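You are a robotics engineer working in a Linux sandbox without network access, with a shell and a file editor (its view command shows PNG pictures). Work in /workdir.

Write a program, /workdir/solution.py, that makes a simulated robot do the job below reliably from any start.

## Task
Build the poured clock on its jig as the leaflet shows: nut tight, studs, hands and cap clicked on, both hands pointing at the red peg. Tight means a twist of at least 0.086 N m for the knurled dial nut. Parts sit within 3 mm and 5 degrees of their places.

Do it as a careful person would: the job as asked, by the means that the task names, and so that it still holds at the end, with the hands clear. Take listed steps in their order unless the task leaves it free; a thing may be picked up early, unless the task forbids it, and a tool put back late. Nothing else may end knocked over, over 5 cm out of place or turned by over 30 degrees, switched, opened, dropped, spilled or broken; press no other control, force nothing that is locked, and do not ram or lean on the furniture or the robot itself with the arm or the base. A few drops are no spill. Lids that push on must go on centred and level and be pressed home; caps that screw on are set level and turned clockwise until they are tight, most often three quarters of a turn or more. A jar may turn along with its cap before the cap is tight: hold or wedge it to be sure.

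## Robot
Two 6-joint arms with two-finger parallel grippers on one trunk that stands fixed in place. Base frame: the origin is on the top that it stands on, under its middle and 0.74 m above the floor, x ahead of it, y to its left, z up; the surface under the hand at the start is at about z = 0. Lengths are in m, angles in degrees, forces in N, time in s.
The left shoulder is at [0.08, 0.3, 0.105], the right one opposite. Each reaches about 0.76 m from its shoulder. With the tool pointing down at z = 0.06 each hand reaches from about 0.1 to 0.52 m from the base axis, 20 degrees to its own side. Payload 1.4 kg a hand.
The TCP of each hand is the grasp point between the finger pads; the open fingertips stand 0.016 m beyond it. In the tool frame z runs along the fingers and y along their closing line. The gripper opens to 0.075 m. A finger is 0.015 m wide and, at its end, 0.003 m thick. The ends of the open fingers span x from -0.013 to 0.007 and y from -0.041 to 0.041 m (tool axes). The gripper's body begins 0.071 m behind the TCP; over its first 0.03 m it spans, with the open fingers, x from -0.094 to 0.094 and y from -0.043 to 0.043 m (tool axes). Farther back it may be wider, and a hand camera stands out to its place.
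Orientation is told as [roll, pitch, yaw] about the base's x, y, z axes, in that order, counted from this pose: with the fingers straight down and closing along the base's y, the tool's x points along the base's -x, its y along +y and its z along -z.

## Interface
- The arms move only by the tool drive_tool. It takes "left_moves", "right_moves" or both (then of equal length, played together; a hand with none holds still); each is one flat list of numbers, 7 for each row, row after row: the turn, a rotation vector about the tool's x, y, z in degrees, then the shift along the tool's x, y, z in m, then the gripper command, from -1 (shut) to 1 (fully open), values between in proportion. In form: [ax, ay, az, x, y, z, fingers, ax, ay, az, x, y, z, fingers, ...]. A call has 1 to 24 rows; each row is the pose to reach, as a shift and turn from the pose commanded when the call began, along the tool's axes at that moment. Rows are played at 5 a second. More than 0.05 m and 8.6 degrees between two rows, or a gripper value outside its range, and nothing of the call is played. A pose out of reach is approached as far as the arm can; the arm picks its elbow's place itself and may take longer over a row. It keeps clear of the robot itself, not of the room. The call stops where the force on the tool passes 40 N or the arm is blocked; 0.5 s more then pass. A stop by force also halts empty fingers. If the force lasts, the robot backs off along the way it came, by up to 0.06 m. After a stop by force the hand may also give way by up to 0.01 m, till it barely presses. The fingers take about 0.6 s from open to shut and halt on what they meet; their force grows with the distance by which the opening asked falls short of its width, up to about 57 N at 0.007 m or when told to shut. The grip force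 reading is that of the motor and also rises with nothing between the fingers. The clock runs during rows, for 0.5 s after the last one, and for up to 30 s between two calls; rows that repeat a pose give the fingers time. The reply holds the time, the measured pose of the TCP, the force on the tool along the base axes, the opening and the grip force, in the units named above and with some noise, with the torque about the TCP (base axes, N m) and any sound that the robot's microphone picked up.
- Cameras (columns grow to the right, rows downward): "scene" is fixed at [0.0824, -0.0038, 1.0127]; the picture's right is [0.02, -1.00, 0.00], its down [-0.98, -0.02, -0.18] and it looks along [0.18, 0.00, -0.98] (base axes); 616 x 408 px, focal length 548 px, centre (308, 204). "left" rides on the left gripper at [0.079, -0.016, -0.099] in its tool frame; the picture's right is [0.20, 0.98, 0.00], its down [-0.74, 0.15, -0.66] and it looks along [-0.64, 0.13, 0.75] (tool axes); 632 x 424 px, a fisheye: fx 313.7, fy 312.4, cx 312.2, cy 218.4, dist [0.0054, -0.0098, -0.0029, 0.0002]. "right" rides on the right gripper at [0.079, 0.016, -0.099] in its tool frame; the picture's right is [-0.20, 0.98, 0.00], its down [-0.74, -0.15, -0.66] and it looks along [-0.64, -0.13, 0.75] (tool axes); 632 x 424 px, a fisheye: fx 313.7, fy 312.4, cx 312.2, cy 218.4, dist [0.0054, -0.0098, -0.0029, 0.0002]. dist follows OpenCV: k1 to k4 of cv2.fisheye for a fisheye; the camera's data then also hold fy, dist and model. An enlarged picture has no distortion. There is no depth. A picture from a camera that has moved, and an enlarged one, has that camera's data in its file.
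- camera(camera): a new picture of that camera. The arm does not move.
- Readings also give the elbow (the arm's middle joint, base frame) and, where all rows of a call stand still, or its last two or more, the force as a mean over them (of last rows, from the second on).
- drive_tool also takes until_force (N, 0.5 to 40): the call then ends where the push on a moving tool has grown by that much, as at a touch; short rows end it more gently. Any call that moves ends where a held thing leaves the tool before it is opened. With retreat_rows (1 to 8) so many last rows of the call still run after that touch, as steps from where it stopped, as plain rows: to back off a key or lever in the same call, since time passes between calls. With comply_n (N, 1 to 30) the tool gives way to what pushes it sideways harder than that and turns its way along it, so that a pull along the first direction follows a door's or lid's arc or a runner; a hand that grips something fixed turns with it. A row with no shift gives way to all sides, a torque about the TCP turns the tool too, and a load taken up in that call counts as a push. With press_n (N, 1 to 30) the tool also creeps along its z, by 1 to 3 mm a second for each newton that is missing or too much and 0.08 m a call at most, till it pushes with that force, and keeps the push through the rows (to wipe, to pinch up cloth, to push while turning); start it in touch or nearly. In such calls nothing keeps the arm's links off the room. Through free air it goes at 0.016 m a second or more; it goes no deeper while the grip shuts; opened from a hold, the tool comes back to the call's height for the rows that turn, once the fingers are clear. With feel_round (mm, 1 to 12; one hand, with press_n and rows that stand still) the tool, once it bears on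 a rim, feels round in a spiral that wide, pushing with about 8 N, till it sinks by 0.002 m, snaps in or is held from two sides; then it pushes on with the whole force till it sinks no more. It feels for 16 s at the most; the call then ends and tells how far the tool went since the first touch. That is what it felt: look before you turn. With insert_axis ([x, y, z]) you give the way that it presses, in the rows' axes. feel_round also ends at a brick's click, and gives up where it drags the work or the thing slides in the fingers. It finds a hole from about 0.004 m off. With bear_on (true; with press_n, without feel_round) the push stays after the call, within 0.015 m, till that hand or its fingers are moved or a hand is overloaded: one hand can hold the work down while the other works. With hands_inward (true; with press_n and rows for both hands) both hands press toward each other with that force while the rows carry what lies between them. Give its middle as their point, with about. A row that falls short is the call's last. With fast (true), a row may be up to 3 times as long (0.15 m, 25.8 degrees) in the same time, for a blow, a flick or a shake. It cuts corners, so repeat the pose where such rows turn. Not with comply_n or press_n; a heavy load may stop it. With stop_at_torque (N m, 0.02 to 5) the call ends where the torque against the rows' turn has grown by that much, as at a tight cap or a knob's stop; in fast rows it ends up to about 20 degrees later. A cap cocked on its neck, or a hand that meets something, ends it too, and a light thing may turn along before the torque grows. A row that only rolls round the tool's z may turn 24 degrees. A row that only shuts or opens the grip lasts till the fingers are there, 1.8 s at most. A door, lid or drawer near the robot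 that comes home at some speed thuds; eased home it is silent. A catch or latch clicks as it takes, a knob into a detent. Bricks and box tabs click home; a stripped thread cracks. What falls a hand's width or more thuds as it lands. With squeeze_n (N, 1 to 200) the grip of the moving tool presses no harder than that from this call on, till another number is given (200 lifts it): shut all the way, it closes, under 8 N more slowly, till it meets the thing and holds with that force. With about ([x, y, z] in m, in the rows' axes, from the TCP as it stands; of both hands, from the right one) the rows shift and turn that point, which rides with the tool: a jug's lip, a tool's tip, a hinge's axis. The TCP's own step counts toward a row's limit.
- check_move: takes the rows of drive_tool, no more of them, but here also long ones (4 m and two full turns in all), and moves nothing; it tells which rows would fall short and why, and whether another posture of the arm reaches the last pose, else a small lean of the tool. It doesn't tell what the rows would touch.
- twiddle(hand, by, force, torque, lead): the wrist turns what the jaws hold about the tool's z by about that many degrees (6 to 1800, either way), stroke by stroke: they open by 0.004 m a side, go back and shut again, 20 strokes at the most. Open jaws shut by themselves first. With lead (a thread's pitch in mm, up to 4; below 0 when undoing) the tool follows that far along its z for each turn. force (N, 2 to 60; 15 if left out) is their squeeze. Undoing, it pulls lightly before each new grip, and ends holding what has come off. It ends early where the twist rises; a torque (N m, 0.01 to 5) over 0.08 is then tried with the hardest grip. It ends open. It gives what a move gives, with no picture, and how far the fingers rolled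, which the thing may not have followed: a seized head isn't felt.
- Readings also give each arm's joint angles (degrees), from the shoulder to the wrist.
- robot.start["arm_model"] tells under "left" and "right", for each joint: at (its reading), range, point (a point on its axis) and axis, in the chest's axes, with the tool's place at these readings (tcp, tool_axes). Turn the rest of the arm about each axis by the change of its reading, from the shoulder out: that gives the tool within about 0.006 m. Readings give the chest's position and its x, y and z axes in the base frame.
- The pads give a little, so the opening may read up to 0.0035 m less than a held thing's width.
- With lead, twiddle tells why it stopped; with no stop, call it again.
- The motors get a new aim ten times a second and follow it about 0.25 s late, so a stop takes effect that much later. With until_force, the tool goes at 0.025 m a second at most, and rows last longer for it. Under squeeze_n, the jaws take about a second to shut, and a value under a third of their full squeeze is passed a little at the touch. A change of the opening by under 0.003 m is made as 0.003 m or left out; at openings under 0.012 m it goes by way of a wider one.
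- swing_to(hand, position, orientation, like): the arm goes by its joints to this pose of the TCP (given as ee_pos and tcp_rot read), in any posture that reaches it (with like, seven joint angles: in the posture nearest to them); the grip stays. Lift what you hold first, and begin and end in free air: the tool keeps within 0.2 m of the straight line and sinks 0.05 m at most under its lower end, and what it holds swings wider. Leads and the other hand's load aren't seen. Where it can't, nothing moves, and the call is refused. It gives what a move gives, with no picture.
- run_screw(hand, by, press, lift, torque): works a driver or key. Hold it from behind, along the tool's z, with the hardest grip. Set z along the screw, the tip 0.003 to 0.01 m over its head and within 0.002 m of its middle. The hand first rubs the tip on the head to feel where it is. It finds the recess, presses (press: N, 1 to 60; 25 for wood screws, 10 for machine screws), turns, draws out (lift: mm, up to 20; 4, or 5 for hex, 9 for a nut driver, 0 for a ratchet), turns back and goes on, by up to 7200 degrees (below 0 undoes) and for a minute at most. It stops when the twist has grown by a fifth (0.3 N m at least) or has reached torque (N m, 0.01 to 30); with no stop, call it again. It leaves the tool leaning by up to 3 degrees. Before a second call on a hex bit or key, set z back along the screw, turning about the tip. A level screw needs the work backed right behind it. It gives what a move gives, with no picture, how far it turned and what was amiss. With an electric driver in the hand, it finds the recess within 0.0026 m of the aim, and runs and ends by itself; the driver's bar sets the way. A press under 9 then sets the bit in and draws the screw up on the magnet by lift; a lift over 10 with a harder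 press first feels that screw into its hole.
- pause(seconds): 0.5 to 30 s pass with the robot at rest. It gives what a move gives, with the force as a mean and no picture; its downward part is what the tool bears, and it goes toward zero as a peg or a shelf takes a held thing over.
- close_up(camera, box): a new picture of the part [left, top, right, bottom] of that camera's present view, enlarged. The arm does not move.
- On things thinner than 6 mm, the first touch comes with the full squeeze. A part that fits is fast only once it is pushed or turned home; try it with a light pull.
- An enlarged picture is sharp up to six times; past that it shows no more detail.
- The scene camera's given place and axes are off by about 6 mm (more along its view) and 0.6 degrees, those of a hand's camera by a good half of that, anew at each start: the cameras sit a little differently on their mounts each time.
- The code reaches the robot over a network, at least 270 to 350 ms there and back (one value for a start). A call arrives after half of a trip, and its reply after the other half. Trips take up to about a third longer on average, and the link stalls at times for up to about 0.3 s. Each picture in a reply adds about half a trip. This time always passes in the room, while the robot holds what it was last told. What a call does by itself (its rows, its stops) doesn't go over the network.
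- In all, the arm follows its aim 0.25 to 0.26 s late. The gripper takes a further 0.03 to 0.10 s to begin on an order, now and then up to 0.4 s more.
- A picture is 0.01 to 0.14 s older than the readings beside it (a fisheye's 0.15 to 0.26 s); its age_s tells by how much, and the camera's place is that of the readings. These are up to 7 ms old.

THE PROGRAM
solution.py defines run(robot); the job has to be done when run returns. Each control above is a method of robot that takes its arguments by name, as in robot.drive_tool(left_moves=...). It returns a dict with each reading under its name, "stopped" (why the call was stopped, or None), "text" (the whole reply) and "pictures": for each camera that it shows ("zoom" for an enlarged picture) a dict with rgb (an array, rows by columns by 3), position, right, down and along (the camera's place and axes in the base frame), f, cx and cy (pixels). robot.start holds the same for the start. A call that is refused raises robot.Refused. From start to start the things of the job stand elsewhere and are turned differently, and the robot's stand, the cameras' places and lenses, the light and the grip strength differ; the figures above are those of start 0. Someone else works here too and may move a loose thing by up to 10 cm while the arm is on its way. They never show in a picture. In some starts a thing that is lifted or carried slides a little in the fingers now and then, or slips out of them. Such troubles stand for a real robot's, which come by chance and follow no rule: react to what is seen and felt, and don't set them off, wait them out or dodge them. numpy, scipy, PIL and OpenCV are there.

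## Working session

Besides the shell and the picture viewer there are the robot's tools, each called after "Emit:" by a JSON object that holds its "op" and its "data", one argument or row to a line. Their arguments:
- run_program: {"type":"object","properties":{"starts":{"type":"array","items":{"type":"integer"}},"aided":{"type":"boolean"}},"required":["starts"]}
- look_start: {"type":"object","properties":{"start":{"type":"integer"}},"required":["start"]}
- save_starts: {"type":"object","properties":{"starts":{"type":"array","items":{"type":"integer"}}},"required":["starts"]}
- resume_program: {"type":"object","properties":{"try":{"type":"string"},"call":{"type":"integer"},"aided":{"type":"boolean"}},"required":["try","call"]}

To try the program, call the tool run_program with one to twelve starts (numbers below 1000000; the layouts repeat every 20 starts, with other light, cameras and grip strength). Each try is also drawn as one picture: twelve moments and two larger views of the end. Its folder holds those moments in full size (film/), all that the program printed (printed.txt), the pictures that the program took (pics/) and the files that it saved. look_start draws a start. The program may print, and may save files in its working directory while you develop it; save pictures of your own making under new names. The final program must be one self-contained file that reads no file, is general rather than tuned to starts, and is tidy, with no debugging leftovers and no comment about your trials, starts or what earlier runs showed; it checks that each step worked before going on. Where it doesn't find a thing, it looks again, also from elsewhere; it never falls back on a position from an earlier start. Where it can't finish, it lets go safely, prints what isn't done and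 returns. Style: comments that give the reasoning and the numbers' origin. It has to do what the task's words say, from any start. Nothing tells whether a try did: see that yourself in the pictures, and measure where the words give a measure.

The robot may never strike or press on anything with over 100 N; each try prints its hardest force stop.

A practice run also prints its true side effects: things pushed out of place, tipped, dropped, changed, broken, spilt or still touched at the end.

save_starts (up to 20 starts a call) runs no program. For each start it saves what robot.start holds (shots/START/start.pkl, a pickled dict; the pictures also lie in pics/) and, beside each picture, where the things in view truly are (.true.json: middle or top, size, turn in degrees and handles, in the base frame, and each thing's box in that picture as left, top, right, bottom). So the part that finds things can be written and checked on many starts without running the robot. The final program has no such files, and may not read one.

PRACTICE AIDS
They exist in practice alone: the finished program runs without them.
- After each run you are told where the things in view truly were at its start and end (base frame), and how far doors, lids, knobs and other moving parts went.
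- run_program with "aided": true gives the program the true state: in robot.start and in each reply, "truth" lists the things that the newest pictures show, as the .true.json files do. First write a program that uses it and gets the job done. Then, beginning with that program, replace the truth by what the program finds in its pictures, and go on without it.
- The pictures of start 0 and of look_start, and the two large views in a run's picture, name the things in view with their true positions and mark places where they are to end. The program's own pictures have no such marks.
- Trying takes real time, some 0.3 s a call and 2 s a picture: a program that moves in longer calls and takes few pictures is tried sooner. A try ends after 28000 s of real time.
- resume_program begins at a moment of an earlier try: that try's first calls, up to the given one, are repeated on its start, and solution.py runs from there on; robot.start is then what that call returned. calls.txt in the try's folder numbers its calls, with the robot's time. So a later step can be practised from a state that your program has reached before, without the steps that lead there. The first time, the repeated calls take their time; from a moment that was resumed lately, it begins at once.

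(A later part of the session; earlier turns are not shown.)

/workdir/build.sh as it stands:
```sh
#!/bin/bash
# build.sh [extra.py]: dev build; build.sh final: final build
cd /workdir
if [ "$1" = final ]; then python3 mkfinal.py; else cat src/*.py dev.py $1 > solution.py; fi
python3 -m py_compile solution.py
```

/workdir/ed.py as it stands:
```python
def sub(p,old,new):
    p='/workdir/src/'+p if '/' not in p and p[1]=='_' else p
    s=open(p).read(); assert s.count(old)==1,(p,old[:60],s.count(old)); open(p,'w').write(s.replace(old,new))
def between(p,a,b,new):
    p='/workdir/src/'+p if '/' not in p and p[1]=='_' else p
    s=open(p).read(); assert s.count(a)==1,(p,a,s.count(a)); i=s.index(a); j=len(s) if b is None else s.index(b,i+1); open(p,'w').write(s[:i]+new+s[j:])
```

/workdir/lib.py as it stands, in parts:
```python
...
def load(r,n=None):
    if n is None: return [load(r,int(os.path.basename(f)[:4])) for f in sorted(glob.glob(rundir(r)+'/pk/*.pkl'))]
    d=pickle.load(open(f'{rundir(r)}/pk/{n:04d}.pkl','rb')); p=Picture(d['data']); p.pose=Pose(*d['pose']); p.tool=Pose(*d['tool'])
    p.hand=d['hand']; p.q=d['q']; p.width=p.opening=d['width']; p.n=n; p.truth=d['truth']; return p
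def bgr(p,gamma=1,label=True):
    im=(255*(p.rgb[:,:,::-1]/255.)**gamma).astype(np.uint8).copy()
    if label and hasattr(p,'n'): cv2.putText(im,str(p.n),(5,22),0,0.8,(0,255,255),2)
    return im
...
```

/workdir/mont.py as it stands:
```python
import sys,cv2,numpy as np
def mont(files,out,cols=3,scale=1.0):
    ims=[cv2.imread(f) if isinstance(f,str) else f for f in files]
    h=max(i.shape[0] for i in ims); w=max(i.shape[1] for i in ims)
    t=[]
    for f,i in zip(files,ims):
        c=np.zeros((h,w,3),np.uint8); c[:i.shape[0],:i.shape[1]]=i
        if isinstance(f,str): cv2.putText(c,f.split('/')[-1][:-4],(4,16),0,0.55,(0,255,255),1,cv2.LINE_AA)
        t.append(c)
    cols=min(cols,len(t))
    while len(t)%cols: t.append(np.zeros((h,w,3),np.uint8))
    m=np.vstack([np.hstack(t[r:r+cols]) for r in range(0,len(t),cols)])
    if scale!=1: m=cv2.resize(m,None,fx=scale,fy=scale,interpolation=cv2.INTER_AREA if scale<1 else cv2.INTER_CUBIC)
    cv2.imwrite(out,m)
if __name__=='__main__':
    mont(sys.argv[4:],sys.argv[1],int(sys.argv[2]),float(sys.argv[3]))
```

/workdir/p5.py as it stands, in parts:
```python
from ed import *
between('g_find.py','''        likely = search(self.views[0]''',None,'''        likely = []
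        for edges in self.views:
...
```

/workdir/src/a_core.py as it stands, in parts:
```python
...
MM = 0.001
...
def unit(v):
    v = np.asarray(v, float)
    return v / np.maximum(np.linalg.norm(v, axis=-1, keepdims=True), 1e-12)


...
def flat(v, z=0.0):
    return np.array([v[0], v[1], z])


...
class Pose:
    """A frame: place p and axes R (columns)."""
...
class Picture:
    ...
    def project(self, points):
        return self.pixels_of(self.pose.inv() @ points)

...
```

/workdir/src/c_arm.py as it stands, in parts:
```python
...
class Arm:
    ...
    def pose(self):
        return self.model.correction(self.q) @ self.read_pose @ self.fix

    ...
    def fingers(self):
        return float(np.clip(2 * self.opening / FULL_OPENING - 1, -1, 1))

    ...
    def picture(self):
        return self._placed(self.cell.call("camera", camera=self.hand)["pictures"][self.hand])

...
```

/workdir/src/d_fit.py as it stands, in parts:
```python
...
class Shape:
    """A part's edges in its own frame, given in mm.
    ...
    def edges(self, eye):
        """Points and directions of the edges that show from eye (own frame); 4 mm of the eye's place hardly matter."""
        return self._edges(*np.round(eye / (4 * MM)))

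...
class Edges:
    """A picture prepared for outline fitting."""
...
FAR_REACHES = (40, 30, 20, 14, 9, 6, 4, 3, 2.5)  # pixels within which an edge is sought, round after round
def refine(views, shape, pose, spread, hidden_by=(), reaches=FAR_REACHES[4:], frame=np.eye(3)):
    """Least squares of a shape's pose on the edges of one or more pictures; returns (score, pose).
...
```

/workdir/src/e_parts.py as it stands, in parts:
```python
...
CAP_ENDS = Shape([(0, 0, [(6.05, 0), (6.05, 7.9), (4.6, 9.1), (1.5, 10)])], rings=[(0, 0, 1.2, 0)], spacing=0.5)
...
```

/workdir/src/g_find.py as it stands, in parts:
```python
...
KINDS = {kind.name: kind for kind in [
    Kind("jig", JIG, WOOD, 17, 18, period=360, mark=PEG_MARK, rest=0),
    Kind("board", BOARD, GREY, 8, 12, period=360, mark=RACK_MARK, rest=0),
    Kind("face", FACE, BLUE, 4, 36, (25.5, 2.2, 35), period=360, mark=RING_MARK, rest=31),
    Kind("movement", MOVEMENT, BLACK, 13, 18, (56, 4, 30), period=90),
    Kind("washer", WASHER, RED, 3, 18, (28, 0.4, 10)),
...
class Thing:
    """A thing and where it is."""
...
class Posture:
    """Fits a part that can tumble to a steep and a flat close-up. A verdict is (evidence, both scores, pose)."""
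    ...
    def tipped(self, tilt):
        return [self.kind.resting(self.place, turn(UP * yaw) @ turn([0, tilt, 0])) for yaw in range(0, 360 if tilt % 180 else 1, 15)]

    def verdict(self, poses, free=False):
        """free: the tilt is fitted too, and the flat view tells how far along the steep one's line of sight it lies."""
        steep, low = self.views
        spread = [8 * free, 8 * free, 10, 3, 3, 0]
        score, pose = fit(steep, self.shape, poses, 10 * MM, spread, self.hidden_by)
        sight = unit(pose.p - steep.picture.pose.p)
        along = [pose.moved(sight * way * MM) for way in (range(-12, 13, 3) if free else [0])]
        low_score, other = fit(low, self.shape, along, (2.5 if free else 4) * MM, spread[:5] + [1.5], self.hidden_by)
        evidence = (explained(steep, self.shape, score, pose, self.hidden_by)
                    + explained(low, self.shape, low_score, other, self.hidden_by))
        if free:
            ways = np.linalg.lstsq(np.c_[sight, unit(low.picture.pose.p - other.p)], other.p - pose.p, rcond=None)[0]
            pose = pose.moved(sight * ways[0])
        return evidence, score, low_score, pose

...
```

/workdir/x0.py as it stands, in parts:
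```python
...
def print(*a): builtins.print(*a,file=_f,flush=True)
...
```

Emit:
{"op": "run_program", "data": {
  "starts": [45,41,44,49,43,57]
}}

```text
start 45: the program ran to its end; ended at 1480 s after 570 calls; force stops 0; side effects: none; picture: runs/043_start45/film.png
truly, at the start (base frame, m): clock jig middle [0.312, -0.053, 0.023], turned -90.0 degrees; clock movement middle [0.319, -0.225, 0.036], turned -2.0 degrees; rubber washer middle [0.312, -0.306, 0.018], turned -93.0 degrees; poured clock face middle [0.327, 0.168, 0.034], turned -85.0 degrees; knurled dial nut middle [0.253, -0.388, 0.013], turned -93.0 degrees; hour stud middle [0.256, -0.208, 0.02], turned -93.0 degrees; hour stud middle [0.254, -0.25, 0.02], turned -93.0 degrees; hour stud middle [0.252, -0.292, 0.02], turned -93.0 degrees; hour stud middle [0.294, -0.368, 0.016], turned -75.0 degrees; short hour hand middle [0.396, -0.309, 0.02], turned -93.0 degrees; long minute hand middle [0.38, -0.364, 0.02], turned -93.0 degrees; centre cap middle [0.308, -0.4, 0.014], turned -93.0 degrees; clock parts board middle [0.332, -0.306, 0.011], turned -93.0 degrees; clock face board middle [0.327, 0.168, 0.016], turned -85.0 degrees; purple t-shirt middle [0.568, 0.347, 0.035], its own corners (two of the hem, then the upper outer ends) [[0.649, 0.342, 0.002], [0.573, 0.324, 0.001], [0.552, 0.445, 0.001], [0.629, 0.274, 0.003]], the middle of its top edge [0.476, 0.4, 0.002], 17% lying open; pair of blue shorts middle [0.583, -0.484, 0.034], its own corners (two of the hem, then the upper outer ends) [[0.629, -0.494, 0.001], [0.62, -0.365, 0.001], [0.516, -0.366, 0.006], [0.49, -0.514, 0.002]], the middle of its top edge [0.563, -0.408, 0.001], 18% lying open
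truly, at the end (base frame, m): clock jig middle [0.312, -0.053, 0.023], turned -90.0 degrees; clock movement middle [0.313, -0.054, 0.045], turned 90.0 degrees; poured clock face middle [0.312, -0.053, 0.04], turned -90.0 degrees; knurled dial nut middle [0.313, -0.054, 0.047], turned -45.0 degrees; hour stud middle [0.252, -0.053, 0.046], turned -77.0 degrees; hour stud middle [0.312, 0.007, 0.046], turned -32.0 degrees; hour stud middle [0.372, -0.053, 0.046], turned -95.0 degrees; hour stud middle [0.312, -0.113, 0.046], turned -32.0 degrees; short hour hand middle [0.332, -0.054, 0.056], turned -90.0 degrees; long minute hand middle [0.343, -0.054, 0.064], turned -90.0 degrees; centre cap middle [0.313, -0.054, 0.073], turned -19.0 degrees; clock parts board middle [0.332, -0.306, 0.011], turned -93.0 degrees; clock face board middle [0.327, 0.167, 0.016], turned -85.0 degrees; purple t-shirt middle [0.568, 0.347, 0.035], its own corners (two of the hem, then the upper outer ends) [[0.649, 0.342, 0.002], [0.573, 0.324, 0.001], [0.552, 0.445, 0.001], [0.629, 0.274, 0.003]], the middle of its top edge [0.476, 0.4, 0.002], 17% lying open; pair of blue shorts middle [0.583, -0.484, 0.034], its own corners (two of the hem, then the upper outer ends) [[0.629, -0.494, 0.001], [0.62, -0.365, 0.001], [0.516, -0.366, 0.006], [0.49, -0.514, 0.002]], the middle of its top edge [0.563, -0.408, 0.001], 18% lying open
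The clock is built.

start 41: the program ran to its end; ended at 1646 s after 759 calls; force stops 0; side effects: none; picture: runs/043_start41/film.png
truly, at the start (base frame, m): clock jig middle [0.312, -0.053, 0.023], turned -90.0 degrees; clock movement middle [0.323, -0.222, 0.036], turned -113.0 degrees; rubber washer middle [0.307, -0.303, 0.018], turned -90.0 degrees; poured clock face middle [0.328, 0.25, 0.034], turned -108.0 degrees; knurled dial nut middle [0.249, -0.406, 0.013], turned 7.0 degrees; hour stud middle [0.247, -0.208, 0.02], turned -90.0 degrees; hour stud middle [0.247, -0.25, 0.02], turned -90.0 degrees; hour stud middle [0.27, -0.341, 0.016], turned 59.0 degrees; short hour hand middle [0.391, -0.303, 0.02], turned -90.0 degrees; long minute hand middle [0.377, -0.358, 0.02], turned -90.0 degrees; centre cap middle [0.27, -0.443, 0.005], turned -121.0 degrees; clock parts board middle [0.327, -0.303, 0.011], turned -90.0 degrees; clock face board middle [0.328, 0.25, 0.016], turned -108.0 degrees; purple t-shirt middle [0.568, 0.347, 0.035], its own corners (two of the hem, then the upper outer ends) [[0.649, 0.342, 0.002], [0.573, 0.324, 0.001], [0.552, 0.445, 0.001], [0.629, 0.274, 0.003]], the middle of its top edge [0.476, 0.4, 0.002], 17% lying open; pair of blue shorts middle [0.583, -0.484, 0.034], its own corners (two of the hem, then the upper outer ends) [[0.629, -0.494, 0.001], [0.62, -0.365, 0.001], [0.516, -0.366, 0.006], [0.49, -0.514, 0.002]], the middle of its top edge [0.563, -0.408, 0.001], 18% lying open; clock leaflet middle [0.602, -0.021, 0.133], turned -89.0 degrees
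truly, at the end (base frame, m): clock jig middle [0.312, -0.053, 0.023], turned -90.0 degrees; clock movement middle [0.311, -0.054, 0.045], turned 0.0 degrees; poured clock face middle [0.312, -0.053, 0.04], turned -90.0 degrees; knurled dial nut middle [0.311, -0.054, 0.047], turned 73.0 degrees; hour stud middle [0.312, 0.007, 0.046], turned -72.0 degrees; hour stud middle [0.372, -0.053, 0.046], turned -92.0 degrees; hour stud middle [0.312, -0.113, 0.046], turned 177.0 degrees; hour stud middle [0.252, -0.054, 0.046], turned 116.0 degrees; short hour hand middle [0.331, -0.054, 0.056], turned -90.0 degrees; long minute hand middle [0.342, -0.054, 0.064], turned -90.0 degrees; centre cap middle [0.311, -0.054, 0.073], turned 14.0 degrees; clock parts board middle [0.327, -0.303, 0.011], turned -90.0 degrees; clock face board middle [0.328, 0.25, 0.016], turned -108.0 degrees; purple t-shirt middle [0.568, 0.347, 0.035], its own corners (two of the hem, then the upper outer ends) [[0.649, 0.342, 0.002], [0.573, 0.324, 0.001], [0.552, 0.445, 0.001], [0.629, 0.274, 0.003]], the middle of its top edge [0.476, 0.4, 0.002], 17% lying open; pair of blue shorts middle [0.583, -0.484, 0.034], its own corners (two of the hem, then the upper outer ends) [[0.629, -0.494, 0.001], [0.62, -0.365, 0.001], [0.516, -0.366, 0.006], [0.49, -0.514, 0.002]], the middle of its top edge [0.563, -0.408, 0.001], 18% lying open
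The clock is built.

start 44: the program ran to its end; ended at 2570 s after 1130 calls; force stops 0; side effects: none; picture: runs/043_start44/film.png
truly, at the start (base frame, m): clock jig middle [0.262, 0.097, 0.023], turned -90.0 degrees; clock movement middle [0.336, -0.074, 0.036], turned -82.0 degrees; rubber washer middle [0.257, -0.153, 0.018], turned -90.0 degrees; poured clock face middle [0.261, 0.364, 0.034], turned -113.0 degrees; knurled dial nut middle [0.202, -0.238, 0.013], turned -90.0 degrees; hour stud middle [0.119, -0.049, 0.007], turned -98.0 degrees; hour stud middle [0.221, -0.111, 0.016], turned -95.0 degrees; hour stud middle [0.197, -0.142, 0.02], turned -90.0 degrees; hour stud middle [0.205, -0.216, 0.016], turned -2.0 degrees; short hour hand middle [0.341, -0.153, 0.02], turned -90.0 degrees; long minute hand middle [0.327, -0.208, 0.02], turned -90.0 degrees; centre cap middle [0.266, -0.316, 0.005], turned -65.0 degrees; pair of blue shorts middle [0.533, -0.334, 0.034], its own corners (two of the hem, then the upper outer ends) [[0.579, -0.344, 0.001], [0.57, -0.215, 0.001], [0.466, -0.216, 0.006], [0.44, -0.364, 0.002]], the middle of its top edge [0.513, -0.258, 0.001], 18% lying open; clock face board middle [0.261, 0.364, 0.016], turned -113.0 degrees; clock leaflet middle [0.529, 0.126, 0.133], turned -93.0 degrees; clock parts board middle [0.277, -0.153, 0.011], turned -90.0 degrees
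truly, at the end (base frame, m): clock jig middle [0.262, 0.097, 0.023], turned -90.0 degrees; poured clock face middle [0.263, 0.097, 0.04], turned -90.0 degrees; knurled dial nut middle [0.263, 0.097, 0.047], turned -110.0 degrees; hour stud middle [0.264, 0.037, 0.046], turned 165.0 degrees; hour stud middle [0.323, 0.097, 0.046], turned -48.0 degrees; hour stud middle [0.263, 0.157, 0.046], turned -71.0 degrees; hour stud middle [0.203, 0.096, 0.046], turned 106.0 degrees; short hour hand middle [0.282, 0.096, 0.056], turned -91.0 degrees; long minute hand middle [0.293, 0.097, 0.064], turned -90.0 degrees; centre cap middle [0.277, -0.428, 0.005], turned 159.0 degrees; clock face board middle [0.261, 0.364, 0.016], turned -113.0 degrees; clock parts board middle [0.277, -0.153, 0.011], turned -90.0 degrees; purple t-shirt middle [0.518, 0.497, 0.035], its own corners (two of the hem, then the upper outer ends) [[0.599, 0.492, 0.002], [0.523, 0.474, 0.001], [0.502, 0.595, 0.001], [0.579, 0.424, 0.003]], the middle of its top edge [0.426, 0.55, 0.002], 17% lying open; pair of blue shorts middle [0.533, -0.334, 0.034], its own corners (two of the hem, then the upper outer ends) [[0.579, -0.344, 0.001], [0.57, -0.215, 0.001], [0.466, -0.216, 0.006], [0.44, -0.364, 0.002]], the middle of its top edge [0.513, -0.258, 0.001], 18% lying open; clock leaflet middle [0.529, 0.126, 0.133], turned -93.0 degrees
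Stopped, as the cap does not come to stand upright. Not done: cap clicked on, with both hands still at the peg.

start 49: the program ran to its end; ended at 1706 s after 762 calls; force stops 0; side effects: none; picture: runs/043_start49/film.png
truly, at the start (base frame, m): clock jig middle [0.312, -0.003, 0.023], turned -90.0 degrees; clock movement middle [0.375, -0.154, 0.036], turned -73.0 degrees; rubber washer middle [0.307, -0.253, 0.018], turned -90.0 degrees; poured clock face middle [0.287, 0.26, 0.034], turned -77.0 degrees; knurled dial nut middle [0.227, -0.343, 0.013], turned 50.0 degrees; hour stud middle [0.247, -0.158, 0.02], turned -90.0 degrees; hour stud middle [0.247, -0.2, 0.02], turned -90.0 degrees; hour stud middle [0.145, -0.25, 0.007], turned -113.0 degrees; hour stud middle [0.277, -0.303, 0.016], turned -10.0 degrees; short hour hand middle [0.391, -0.253, 0.02], turned -90.0 degrees; long minute hand middle [0.377, -0.308, 0.02], turned -90.0 degrees; centre cap middle [0.32, -0.417, 0.005], turned 150.0 degrees; clock parts board middle [0.327, -0.253, 0.011], turned -90.0 degrees; clock face board middle [0.287, 0.26, 0.016], turned -77.0 degrees; purple t-shirt middle [0.568, 0.397, 0.035], its own corners (two of the hem, then the upper outer ends) [[0.649, 0.392, 0.002], [0.573, 0.374, 0.001], [0.552, 0.495, 0.001], [0.629, 0.324, 0.003]], the middle of its top edge [0.476, 0.45, 0.002], 17% lying open; pair of blue shorts middle [0.583, -0.434, 0.034], its own corners (two of the hem, then the upper outer ends) [[0.629, -0.444, 0.001], [0.62, -0.315, 0.001], [0.516, -0.316, 0.006], [0.49, -0.464, 0.002]], the middle of its top edge [0.563, -0.358, 0.001], 18% lying open
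truly, at the end (base frame, m): clock jig middle [0.312, -0.003, 0.023], turned -90.0 degrees; clock movement middle [0.312, -0.003, 0.045], turned -1.0 degrees; poured clock face middle [0.312, -0.003, 0.04], turned -91.0 degrees; knurled dial nut middle [0.312, -0.003, 0.047], turned 41.0 degrees; hour stud middle [0.312, 0.057, 0.046], turned -77.0 degrees; hour stud middle [0.372, -0.003, 0.046], turned -74.0 degrees; hour stud middle [0.311, -0.063, 0.046], turned -62.0 degrees; hour stud middle [0.252, -0.002, 0.046], turned 51.0 degrees; short hour hand middle [0.331, -0.003, 0.056], turned -90.0 degrees; long minute hand middle [0.342, -0.003, 0.064], turned -90.0 degrees; centre cap middle [0.312, -0.003, 0.073], turned -135.0 degrees; clock face board middle [0.287, 0.26, 0.016], turned -77.0 degrees; clock parts board middle [0.327, -0.253, 0.011], turned -90.0 degrees; purple t-shirt middle [0.568, 0.397, 0.035], its own corners (two of the hem, then the upper outer ends) [[0.649, 0.392, 0.002], [0.573, 0.374, 0.001], [0.552, 0.495, 0.001], [0.629, 0.324, 0.003]], the middle of its top edge [0.476, 0.45, 0.002], 17% lying open; pair of blue shorts middle [0.583, -0.434, 0.034], its own corners (two of the hem, then the upper outer ends) [[0.629, -0.444, 0.001], [0.62, -0.315, 0.001], [0.516, -0.316, 0.006], [0.49, -0.464, 0.002]], the middle of its top edge [0.563, -0.358, 0.001], 18% lying open
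The clock is built.

start 43: the program ran to its end; ended at 1729 s after 696 calls; force stops 0; side effects: none; picture: runs/043_start43/film.png
truly, at the start (base frame, m): clock jig middle [0.312, -0.003, 0.023], turned -90.0 degrees; clock movement middle [0.256, -0.409, 0.032], turned 171.0 degrees; rubber washer middle [0.307, -0.253, 0.018], turned -90.0 degrees; poured clock face middle [0.301, 0.237, 0.034], turned -102.0 degrees; knurled dial nut middle [0.252, -0.338, 0.013], turned -90.0 degrees; hour stud middle [0.285, -0.175, 0.016], turned -2.0 degrees; hour stud middle [0.247, -0.2, 0.02], turned -90.0 degrees; hour stud middle [0.247, -0.242, 0.02], turned -90.0 degrees; hour stud middle [0.247, -0.284, 0.02], turned -90.0 degrees; short hour hand middle [0.391, -0.253, 0.02], turned -90.0 degrees; long minute hand middle [0.377, -0.308, 0.02], turned -90.0 degrees; centre cap middle [0.318, -0.417, 0.006], turned 6.0 degrees; clock parts board middle [0.327, -0.253, 0.011], turned -90.0 degrees; clock face board middle [0.301, 0.237, 0.016], turned -102.0 degrees; purple t-shirt middle [0.568, 0.397, 0.035], its own corners (two of the hem, then the upper outer ends) [[0.649, 0.392, 0.002], [0.573, 0.374, 0.001], [0.552, 0.495, 0.001], [0.629, 0.324, 0.003]], the middle of its top edge [0.476, 0.45, 0.002], 17% lying open; pair of blue shorts middle [0.583, -0.434, 0.034], its own corners (two of the hem, then the upper outer ends) [[0.629, -0.444, 0.001], [0.62, -0.315, 0.001], [0.516, -0.316, 0.006], [0.49, -0.464, 0.002]], the middle of its top edge [0.563, -0.358, 0.001], 18% lying open
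truly, at the end (base frame, m): clock jig middle [0.312, -0.003, 0.023], turned -90.0 degrees; poured clock face middle [0.312, -0.002, 0.04], turned -90.0 degrees; knurled dial nut middle [0.313, -0.003, 0.047], turned -20.0 degrees; hour stud middle [0.312, -0.062, 0.046], turned 15.0 degrees; hour stud middle [0.252, -0.002, 0.046], turned -60.0 degrees; hour stud middle [0.312, 0.058, 0.046], turned -30.0 degrees; hour stud middle [0.372, -0.003, 0.046], turned -15.0 degrees; short hour hand middle [0.332, -0.003, 0.056], turned -91.0 degrees; long minute hand middle [0.343, -0.003, 0.064], turned -91.0 degrees; centre cap middle [0.313, -0.003, 0.073], turned 153.0 degrees; clock face board middle [0.301, 0.237, 0.016], turned -102.0 degrees; clock parts board middle [0.327, -0.253, 0.011], turned -90.0 degrees; purple t-shirt middle [0.568, 0.397, 0.035], its own corners (two of the hem, then the upper outer ends) [[0.649, 0.392, 0.002], [0.573, 0.374, 0.001], [0.552, 0.495, 0.001], [0.629, 0.324, 0.003]], the middle of its top edge [0.476, 0.45, 0.002], 17% lying open; pair of blue shorts middle [0.583, -0.434, 0.034], its own corners (two of the hem, then the upper outer ends) [[0.629, -0.444, 0.001], [0.62, -0.315, 0.001], [0.516, -0.316, 0.006], [0.49, -0.464, 0.002]], the middle of its top edge [0.563, -0.358, 0.001], 18% lying open
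The clock is built.

start 57: the program ran to its end; ended at 1536 s after 595 calls; force stops 0; side effects: none; picture: runs/043_start57/film.png
truly, at the start (base frame, m): clock jig middle [0.312, -0.003, 0.023], turned -90.0 degrees; clock movement middle [0.365, -0.417, 0.032], turned -113.0 degrees; rubber washer middle [0.307, -0.253, 0.018], turned -90.0 degrees; poured clock face middle [0.283, 0.213, 0.034], turned -97.0 degrees; knurled dial nut middle [0.273, -0.324, 0.013], turned -132.0 degrees; hour stud middle [0.247, -0.158, 0.02], turned -90.0 degrees; hour stud middle [0.247, -0.2, 0.02], turned -90.0 degrees; hour stud middle [0.247, -0.242, 0.02], turned -90.0 degrees; hour stud middle [0.247, -0.284, 0.02], turned -90.0 degrees; short hour hand middle [0.391, -0.253, 0.02], turned -90.0 degrees; long minute hand middle [0.377, -0.308, 0.02], turned -90.0 degrees; centre cap middle [0.272, -0.405, 0.005], turned 56.0 degrees; clock parts board middle [0.327, -0.253, 0.011], turned -90.0 degrees; clock face board middle [0.283, 0.213, 0.016], turned -97.0 degrees; purple t-shirt middle [0.568, 0.397, 0.035], its own corners (two of the hem, then the upper outer ends) [[0.649, 0.392, 0.002], [0.573, 0.374, 0.001], [0.552, 0.495, 0.001], [0.629, 0.324, 0.003]], the middle of its top edge [0.476, 0.45, 0.002], 17% lying open; pair of blue shorts middle [0.583, -0.434, 0.034], its own corners (two of the hem, then the upper outer ends) [[0.629, -0.444, 0.001], [0.62, -0.315, 0.001], [0.516, -0.316, 0.006], [0.49, -0.464, 0.002]], the middle of its top edge [0.563, -0.358, 0.001], 18% lying open
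truly, at the end (base frame, m): clock jig middle [0.312, -0.003, 0.023], turned -90.0 degrees; poured clock face middle [0.311, -0.003, 0.04], turned -89.0 degrees; knurled dial nut middle [0.312, -0.002, 0.047], turned -108.0 degrees; hour stud middle [0.312, -0.063, 0.046], turned -75.0 degrees; hour stud middle [0.251, -0.003, 0.046], turned -63.0 degrees; hour stud middle [0.31, 0.057, 0.046], turned -29.0 degrees; hour stud middle [0.371, -0.002, 0.046], turned -86.0 degrees; short hour hand middle [0.331, -0.002, 0.056], turned -90.0 degrees; long minute hand middle [0.342, -0.002, 0.064], turned -90.0 degrees; centre cap middle [0.312, -0.002, 0.073], turned 161.0 degrees; clock parts board middle [0.327, -0.253, 0.011], turned -90.0 degrees; clock face board middle [0.283, 0.213, 0.016], turned -97.0 degrees; purple t-shirt middle [0.568, 0.397, 0.035], its own corners (two of the hem, then the upper outer ends) [[0.649, 0.392, 0.002], [0.573, 0.374, 0.001], [0.552, 0.495, 0.001], [0.629, 0.324, 0.003]], the middle of its top edge [0.476, 0.45, 0.002], 17% lying open; pair of blue shorts middle [0.583, -0.434, 0.034], its own corners (two of the hem, then the upper outer ends) [[0.629, -0.444, 0.001], [0.62, -0.315, 0.001], [0.516, -0.316, 0.006], [0.49, -0.464, 0.002]], the middle of its top edge [0.563, -0.358, 0.001], 18% lying open
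The clock is built.
```

```bash
cd /workdir && awk '/===== cap/{f=1} f' runs/043_start44/dbg.txt | grep -E "LOST|plan|set down|\] posture|NOTE" | tr -s ' ' | cut -c1-88 | head -34; N=5 python3 sm.py -6 | cut -c1-110 | grep -v "^   " | head -30
```

```text
[696] posture cap 0.87 0.69 [ 263.9 -316.9 10. ] 180.00 [-0.6 -0. 10. ] 200.25
[704] plan cap 6.14 (256,-322,16 y30 l48) 24.20 (257,-347,18 y-45 l-32)
[716] set down [-1.7 1.2 2.6] [ 5.1 -4.2 5.3]
[726] posture cap 0.77 0.88 [ 246.6 -336.3 6.1] 90.00 [-4.4 5. -6.8] 212.07
[736] plan cap 5.86 (255,-345,17 y-45 l-32) 24.20 (301,-367,16 y-15 l48)
[749] set down [0.8 1.2 0.3] [-1.1 -1.4 2.5]
[759] posture cap 0.86 0.75 [ 310.5 -367.1 10. ] 180.00 [-0.5 0.4 6.2] 211.07
[766] plan cap 5.94 (301,-365,16 y-15 l48) 24.20 (285,-378,18 y-60 l-32)
[778] set down [-1.1 1.1 1.3] [-3. 1.2 2.3]
[788] posture cap 0.70 0.78 [ 278.3 -365.5 6.1] 90.00 [-3.2 7.8 -3.4] 183.31
[798] plan cap 6.04 (284,-375,17 y-59 l-32) 24.20 (302,-395,16 y-30 l48)
[806] LOST the cap is not where it was seen
[891] posture cap 0.87 0.71 [ 320.5 -349.5 10. ] 180.00 [-0.6 1.7 10. ] 204.23
[897] plan cap 6.06 (311,-350,16 y0 l48) 24.20 (285,-378,18 y-60 l-32)
[906] NOTE slid cap 0.61 [ 0. -0. 1.] [ 0.8 0.5 -0. ]
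[909] set down [-0.3 1. 1.4] [-2.7 1.5 1. ]
[919] posture cap 0.70 0.70 [ 279. -365.6 6.1] 90.00 [-3.6 7.5 -3.4] 172.73
[929] plan cap 6.03 (285,-376,17 y-59 l-32) 24.20 (302,-395,16 y-30 l48)
[942] set down [1.3 0.1 0.5] [-0.9 -0.4 1.5]
[952] posture cap 0.86 0.74 [ 307.4 -397.4 10. ] 180.00 [-3.5 2.4 6.3] 206.93
[959] plan cap 6.01 (298,-395,16 y-15 l48) 24.20 (285,-378,18 y-60 l-32)
[968] NOTE slid cap 0.59 [0.1 0. 1.2] [ 0.2 -0. 0. ]
[971] set down [-1.9 1.2 1.4] [ 3.4 -1.9 1.4]
[981] posture cap 0.72 0.86 [ 273.7 -363.3 6.1] 90.00 [-5.7 8.4 -4. ] 202.18
[991] plan cap 6.05 (280,-373,17 y-60 l-32) 24.20 (302,-395,16 y-30 l48)
[1004] set down [ 2. -1.4 0.6] [-3.1 1.5 2. ]
[1014] posture cap 0.85 0.73 [ 309.4 -402.1 10. ] 180.00 [-2.4 0.6 6.6] 205.84
[1021] plan cap 6.02 (300,-400,16 y-15 l48) 24.20 (285,-378,18 y-60 l-32)
[1030] NOTE slid cap 0.65 [-0.3 -0.1 0.3] [ 0.2 -5.3 -0. ]
[1033] set down [-1.2 1.4 1.3] [ 0.5 -2.1 2.3]
[1043] posture cap 0.50 0.42 [ 278.3 -366.5 6.1] 90.00 [-2.2 6.8 -1.7] 90.15
[1043] NOTE free posture 0.78 0.89 [ 276.1 -365.3 9.9] 103.70 204.31
[1052] plan cap 12.40 (282,-375,20 y-59 l-32) 24.20 (302,-395,16 y-30 l48)
[1065] set down [ 0.7 -1.3 0.5] [ 2.1 -1.8 0.7]
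043_start41 DONE [759]
 [120] washer 1: spot washer 0.47 [ 306.8 -302.8 16. ] 0.00 [0.3 0.5 0. ]
 [163] face 2: hold face 0.30 [ 0. -0.1 -0.2] [-0.2 0.5 -1. ]
 [163] face 2: NOTE slid face 0.48 [-2.6 -0.1 0.6] [-0.8 18.7 -0.8]
 [173] face 2: hold face 0.39 [0. 0. 0.5] [ 0.3 -0.2 -0.1]
 [173] face 2: face flat [313.7 -51. 41.7] 2.54 43.84
043_start43 DONE [696]
 [152] face 2: spot face 0.52 [305.2 236.9 31. ] 0.00 [ 2.8 -0.2 0. ]
 [154] face 2: miss [ 1.7 -1.7 1.6]
 [198] start_nut 3: spot nut 0.50 [ 254.1 -338.9 9. ] 0.00 [ 0.8 -1.4 0. ]
 [270] tighten_nut : stroke 199.38 1667.28 stopped in row 20 (right hand): the torque grew by the amount asked
 [379] stud 8: circled nudge [-1.1 -1. 2.2] [1.9 3.2 8.3]
043_start44 NOT DONE [1130]
 [158] face 2: line up 0.42 [260.6 98.2 38. ] [ 0.7 0.5 -40.7] [-0.2 -0.3 0.1]
 [188] start_nut 3: hold nut 0.20 [-0.3 -0. -0.3] [-0.2 1. -0. ]
 [332] stud 6: pressed 16.00 [ 0.1 1.1 16.9] [ 1. 0.1 -4.7] 0
 [334] stud 6: hold stud 0.36 [ 0.2 -0. 0.2] [ 0.1 -0.8 -0. ]
 [391] stud 8: pressed 14.75 [ 0.3 -0.5 13.1] [-2.1 0.2 -3.3] 1
043_start45 DONE [570]
 [205] start_nut 3: spot nut 0.51 [312.8 -53. 47. ] 0.00 [ 0.8 -0.5 0. ]
 [506] minute_hand : circled feel_round 1.00 [-0.3 -0.6 5.2] [-0.5 0.6 18.3]
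043_start49 DONE [762]
 [127] washer 1: hold washer 0.81 [ 1. -0. 0.6] [0.1 0.6 0. ]
 [167] face 2: hold face 0.33 [-0.3 -0.5 -0.8] [0.6 0.7 0.5]
 [196] start_nut 3: hold nut -0.04 [-0. 0. -0.] [ 0. -0.2 -0. ]
 [426] stud 12: LOST the right arm does not get to its place
 [556] stud 12: plan stud 12.43 (155,-254,18 y-23 l-28) 26.00 (243,-163,34 y45 l48)
043_start57 DONE [595]
 [121] washer 1: spot washer 0.51 [ 308.5 -253. 16. ] 0.00 [ 1.1 -0.5 0. ]
 [156] face 2: hold face 0.38 [-0.2 -0.1 -0.3] [0.7 0.1 0.4]
```

```bash
cd /workdir && grep -E "posture cap|plan cap" runs/035_start4/dbg.txt | tr -s ' ' | cut -c1-80 | head -4; ls runs/043_start44/pk | grep pkl | awk -F. '$1>688 && $1<761 {printf "%d ", $1}'; grep -n "^CAP" -A1 src/e_parts.py | cut -c1-220
```

```text
[957] posture cap 0.93 0.89 [ 265.9 -315.3 0. ] 0.00 [0.7 1.1 0. ] [212.1 170.7]
[963] plan cap 0.10 (263,-315,19 y0 l16) 24.20 (259,95,87 y59 l16)
689 693 696 707 711 713 723 726 740 744 746 756 759 37:CAP = Shape([(0, 0, [(6.1, 0), (6.1, 7.8), (5, 9.1), (3, 10)])], spacing=0.5)
38-# The crease under the cap's dome and its bore tell which end is up, but are too dark to be seen between the fingers.
39:CAP_ENDS = Shape([(0, 0, [(6.05, 0), (6.05, 7.9), (4.6, 9.1), (1.5, 10)])], rings=[(0, 0, 1.2, 0)], spacing=0.5)
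40-STUD = Shape([(0, 0, [(3, -4.6), (4, -3.3), (4, 0), (7, 0), (7, 7.7), (5.4, 9), (1.6, 9.9)])], spacing=0.5)
```

```bash
cd /workdir && cat > t45.py <<'E'
from lib import *
ims=[]
for run,n,P in [('043_start44',693,(264,-317,5)),('043_start44',696,(264,-317,5)),('043_start44',756,(310.5,-367,5)),('043_start44',759,(310.5,-367,5)),('043_start44',723,(246.6,-336.3,6)),('043_start44',726,(246.6,-336.3,6))]:
    p=load(run,n); u=p.project(np.array(P)/1000); im=cv2.getRectSubPix(bgr(p,0.55,False),(200,200),tuple(map(float,u))); ims.append(im)
cv2.imwrite('v/a.png',np.hstack(ims))
E
python3 t45.py; cat t37.py | head -30 | cut -c1-200
```

```text
from t19 import *
import time,re
for r,i in (('035_start10',12),('035_start16',12),('035_start4',12)):
    b=ck(r,i); L=open(f'runs/{r}/dbg.txt').read()
    ns=[int(f[-8:-4]) for f in sorted(glob.glob(f'runs/{r}/pk/*.pkl'))]
    seen=set()
    for m in re.finditer(r'\[(\d+)\] posture stud ([\d.]+) ([\d.]+) \[([^\]]*)\] ([\d.]+) \[([^\]]*)\]',L):
        n=int(m[1]); v=lambda s:np.array(list(map(float,s.split())))*MM
        P=v(m[4])-v(m[6]); key=tuple(np.round(P[:2]/.012))
        if float(m[2])+float(m[3])>1.3 or key in seen: continue
        seen.add(key)
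        views=[Edges(load(r,k)) for k in (ns[ns.index(n)-1],n)]
        fl=floors_at(KINDS['stud'],P,[t for t in b.fixed if t.kind.name!='stud'])
        t=Thing(KINDS['stud'],Pose(P),min(fl,key=lambda z:abs(z-P[2]+.003))); t0=time.time()
        po=Posture(t,views,[o for o in b.fixed if o.kind.name!='stud'])
        a=po.on_floor(b.fixed); t1=time.time(); c=po.anyhow()
        print(r[9:],n,'floor %.0f|'%(t.floor*1e3),*['%.0f %.2f %.2f %s t%.0f |'%(*x[:3],np.round(x[3].p*1e3),tilt_of(x[3])) for x in (a,c)],'%.0fs %.0fs'%(t1-t0,time.time()-t1))
```

View /workdir/v/a.png

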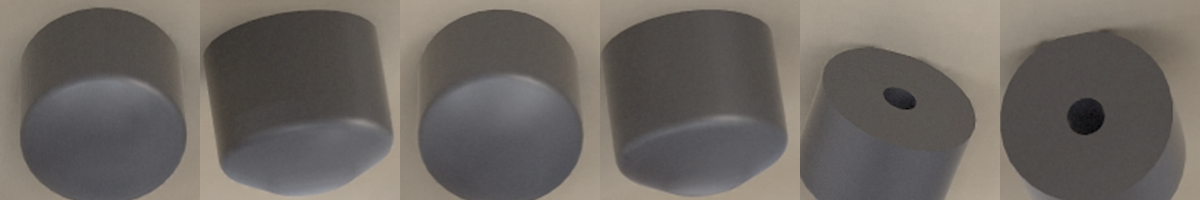

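```bash
cd /workdir && cat > t46.py <<'E'
from t19 import *
import lib
BORE=lib.Shape(rings=[(0,0,1.2,0)],spacing=0.4)
for r in sys.argv[1:]:
  for d in sorted(glob.glob(f'runs/{r}*')):
    r=d[5:]; L=open(f'{d}/dbg.txt').read(); ns=[int(f[-8:-4]) for f in sorted(glob.glob(f'{d}/pk/*.pkl'))]
    for m in list(re.finditer(r'\[(\d+)\] posture cap ([\d.]+) ([\d.]+) \[([^\]]*)\] ([\d.]+)',L))[:3]:
        n=int(m[1]); P=np.array(m[4].split(),float)*MM; tilt=float(m[5])
        if tilt==90: continue
        views=[lib.Edges(load(r,k)) for k in (ns[ns.index(n)-1],n)]; fl=P[2]-0.01*(tilt>90)
        po=lib.Posture(lib.Thing(lib.KINDS['cap'],lib.Pose(lib.flat(P,fl)),fl),views,[])
        a,b=po.verdict(po.tipped(0)),po.verdict(po.tipped(180))
        print(r[-2:],n,*['%.0f %.2f %.2f |'%x[:3] for x in (a,b)],'bore %.2f'%lib.refine(views[:1],BORE,b[3],[0,0,0,.2,.2,0],reaches=(3,2.5))[0])
E
python3 t46.py 043_start4 039_start[23][289] 037_start[13][016] 2>&1 | cut -c1-100 | paste - - 
```

```text
41 723 147 0.79 0.59 | 130 0.75 0.42 | bore 0.11	43 664 186 0.90 0.74 | 183 0.81 0.64 | bore -0.02
44 696 190 0.90 0.77 | 201 0.87 0.69 | bore 0.07	44 759 183 0.78 0.84 | 210 0.86 0.75 | bore 0.02
45 537 191 0.89 0.80 | 196 0.83 0.70 | bore 0.01	49 725 195 0.88 0.82 | 191 0.79 0.70 | bore -0.02
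28 518 191 0.86 0.82 | 192 0.79 0.71 | bore -0.01	32 640 199 0.90 0.83 | 196 0.80 0.72 | bore 0.01
39 524 195 0.94 0.77 | 202 0.80 0.75 | bore 0.07	11 701 201 0.94 0.80 | 206 0.86 0.72 | bore 0.04
30 623 202 0.94 0.81 | 201 0.82 0.73 | bore 0.06	36 732 204 0.95 0.82 | 210 0.85 0.75 | bore 0.11
```

```bash
cd /workdir && cat > e1.py <<'E'
from ed import *
sub('e_parts.py','''# The crease under the cap's dome and its bore tell which end is up, but are too dark to be seen between the fingers.
''','''# The crease under the cap's dome and its bore tell which end is up, but are too dark to be seen between the fingers.
BORE = Shape(rings=[(0, 0, 1.2, 0)], spacing=0.4)
''')
sub('g_find.py','''        if free:
            ways =''','''        for edges, fitted in ((steep, pose), (low, other)):
            # The cap's outline is nearly the same either way up, so a bore that should be in sight counts for much.
            if self.shape is CAP_ENDS and unit(fitted.p - edges.picture.pose.p) @ fitted.R[:, 2] > 0.35:
                evidence += 200 * (refine([edges], BORE, fitted, [0, 0, 0, 0.2, 0.2, 0.2], reaches=FAR_REACHES[-3:])[0] - 0.3)
        if free:
            ways =''')
E
python3 e1.py; cat > t46.py <<'E'
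from t19 import *
import lib
for r in sys.argv[1:]:
  for d in sorted(glob.glob(f'runs/{r}*')):
    r=d[5:]; L=open(f'{d}/dbg.txt').read(); ns=[int(f[-8:-4]) for f in sorted(glob.glob(f'{d}/pk/*.pkl'))]
    for m in list(re.finditer(r'\[(\d+)\] posture cap ([\d.]+) ([\d.]+) \[([^\]]*)\] ([\d.]+)',L))[:4]:
        n=int(m[1]); P=np.array(m[4].split(),float)*MM; tilt=float(m[5])
        views=[lib.Edges(load(r,k)) for k in (ns[ns.index(n)-1],n)]; fl=P[2]-{0:0,90:.0061,180:.01}[tilt]
        po=lib.Posture(lib.Thing(lib.KINDS['cap'],lib.Pose(lib.flat(P,fl)),fl),views,[])
        ps=po.tipped(90); V=[po.verdict(x) for x in [po.tipped(0),po.tipped(180)]+[ps[i:i+4] for i in range(0,24,4)]]
        print(r[-2:],n,*['%.0f'%x[0] for x in V])
E
python3 t46.py 043_start4[34] 039_start39 2>&1 | cut -c1-100 | paste - -
```

```text
43 628 26 -17 -65 176 47 31 79 -68	43 664 186 56 13 27 66 40 -71 -31
44 696 190 154 -19 -30 82 77 28 -14	44 726 56 -72 17 36 189 32 -98 406
44 759 183 92 -56 48 114 44 -81 15	44 788 24 -91 32 50 155 47 172 420
39 524 195 156 25 64 89 146 46 -29	
```

```bash
cd /workdir && ./build.sh full.py
```

```text
(no output)
```

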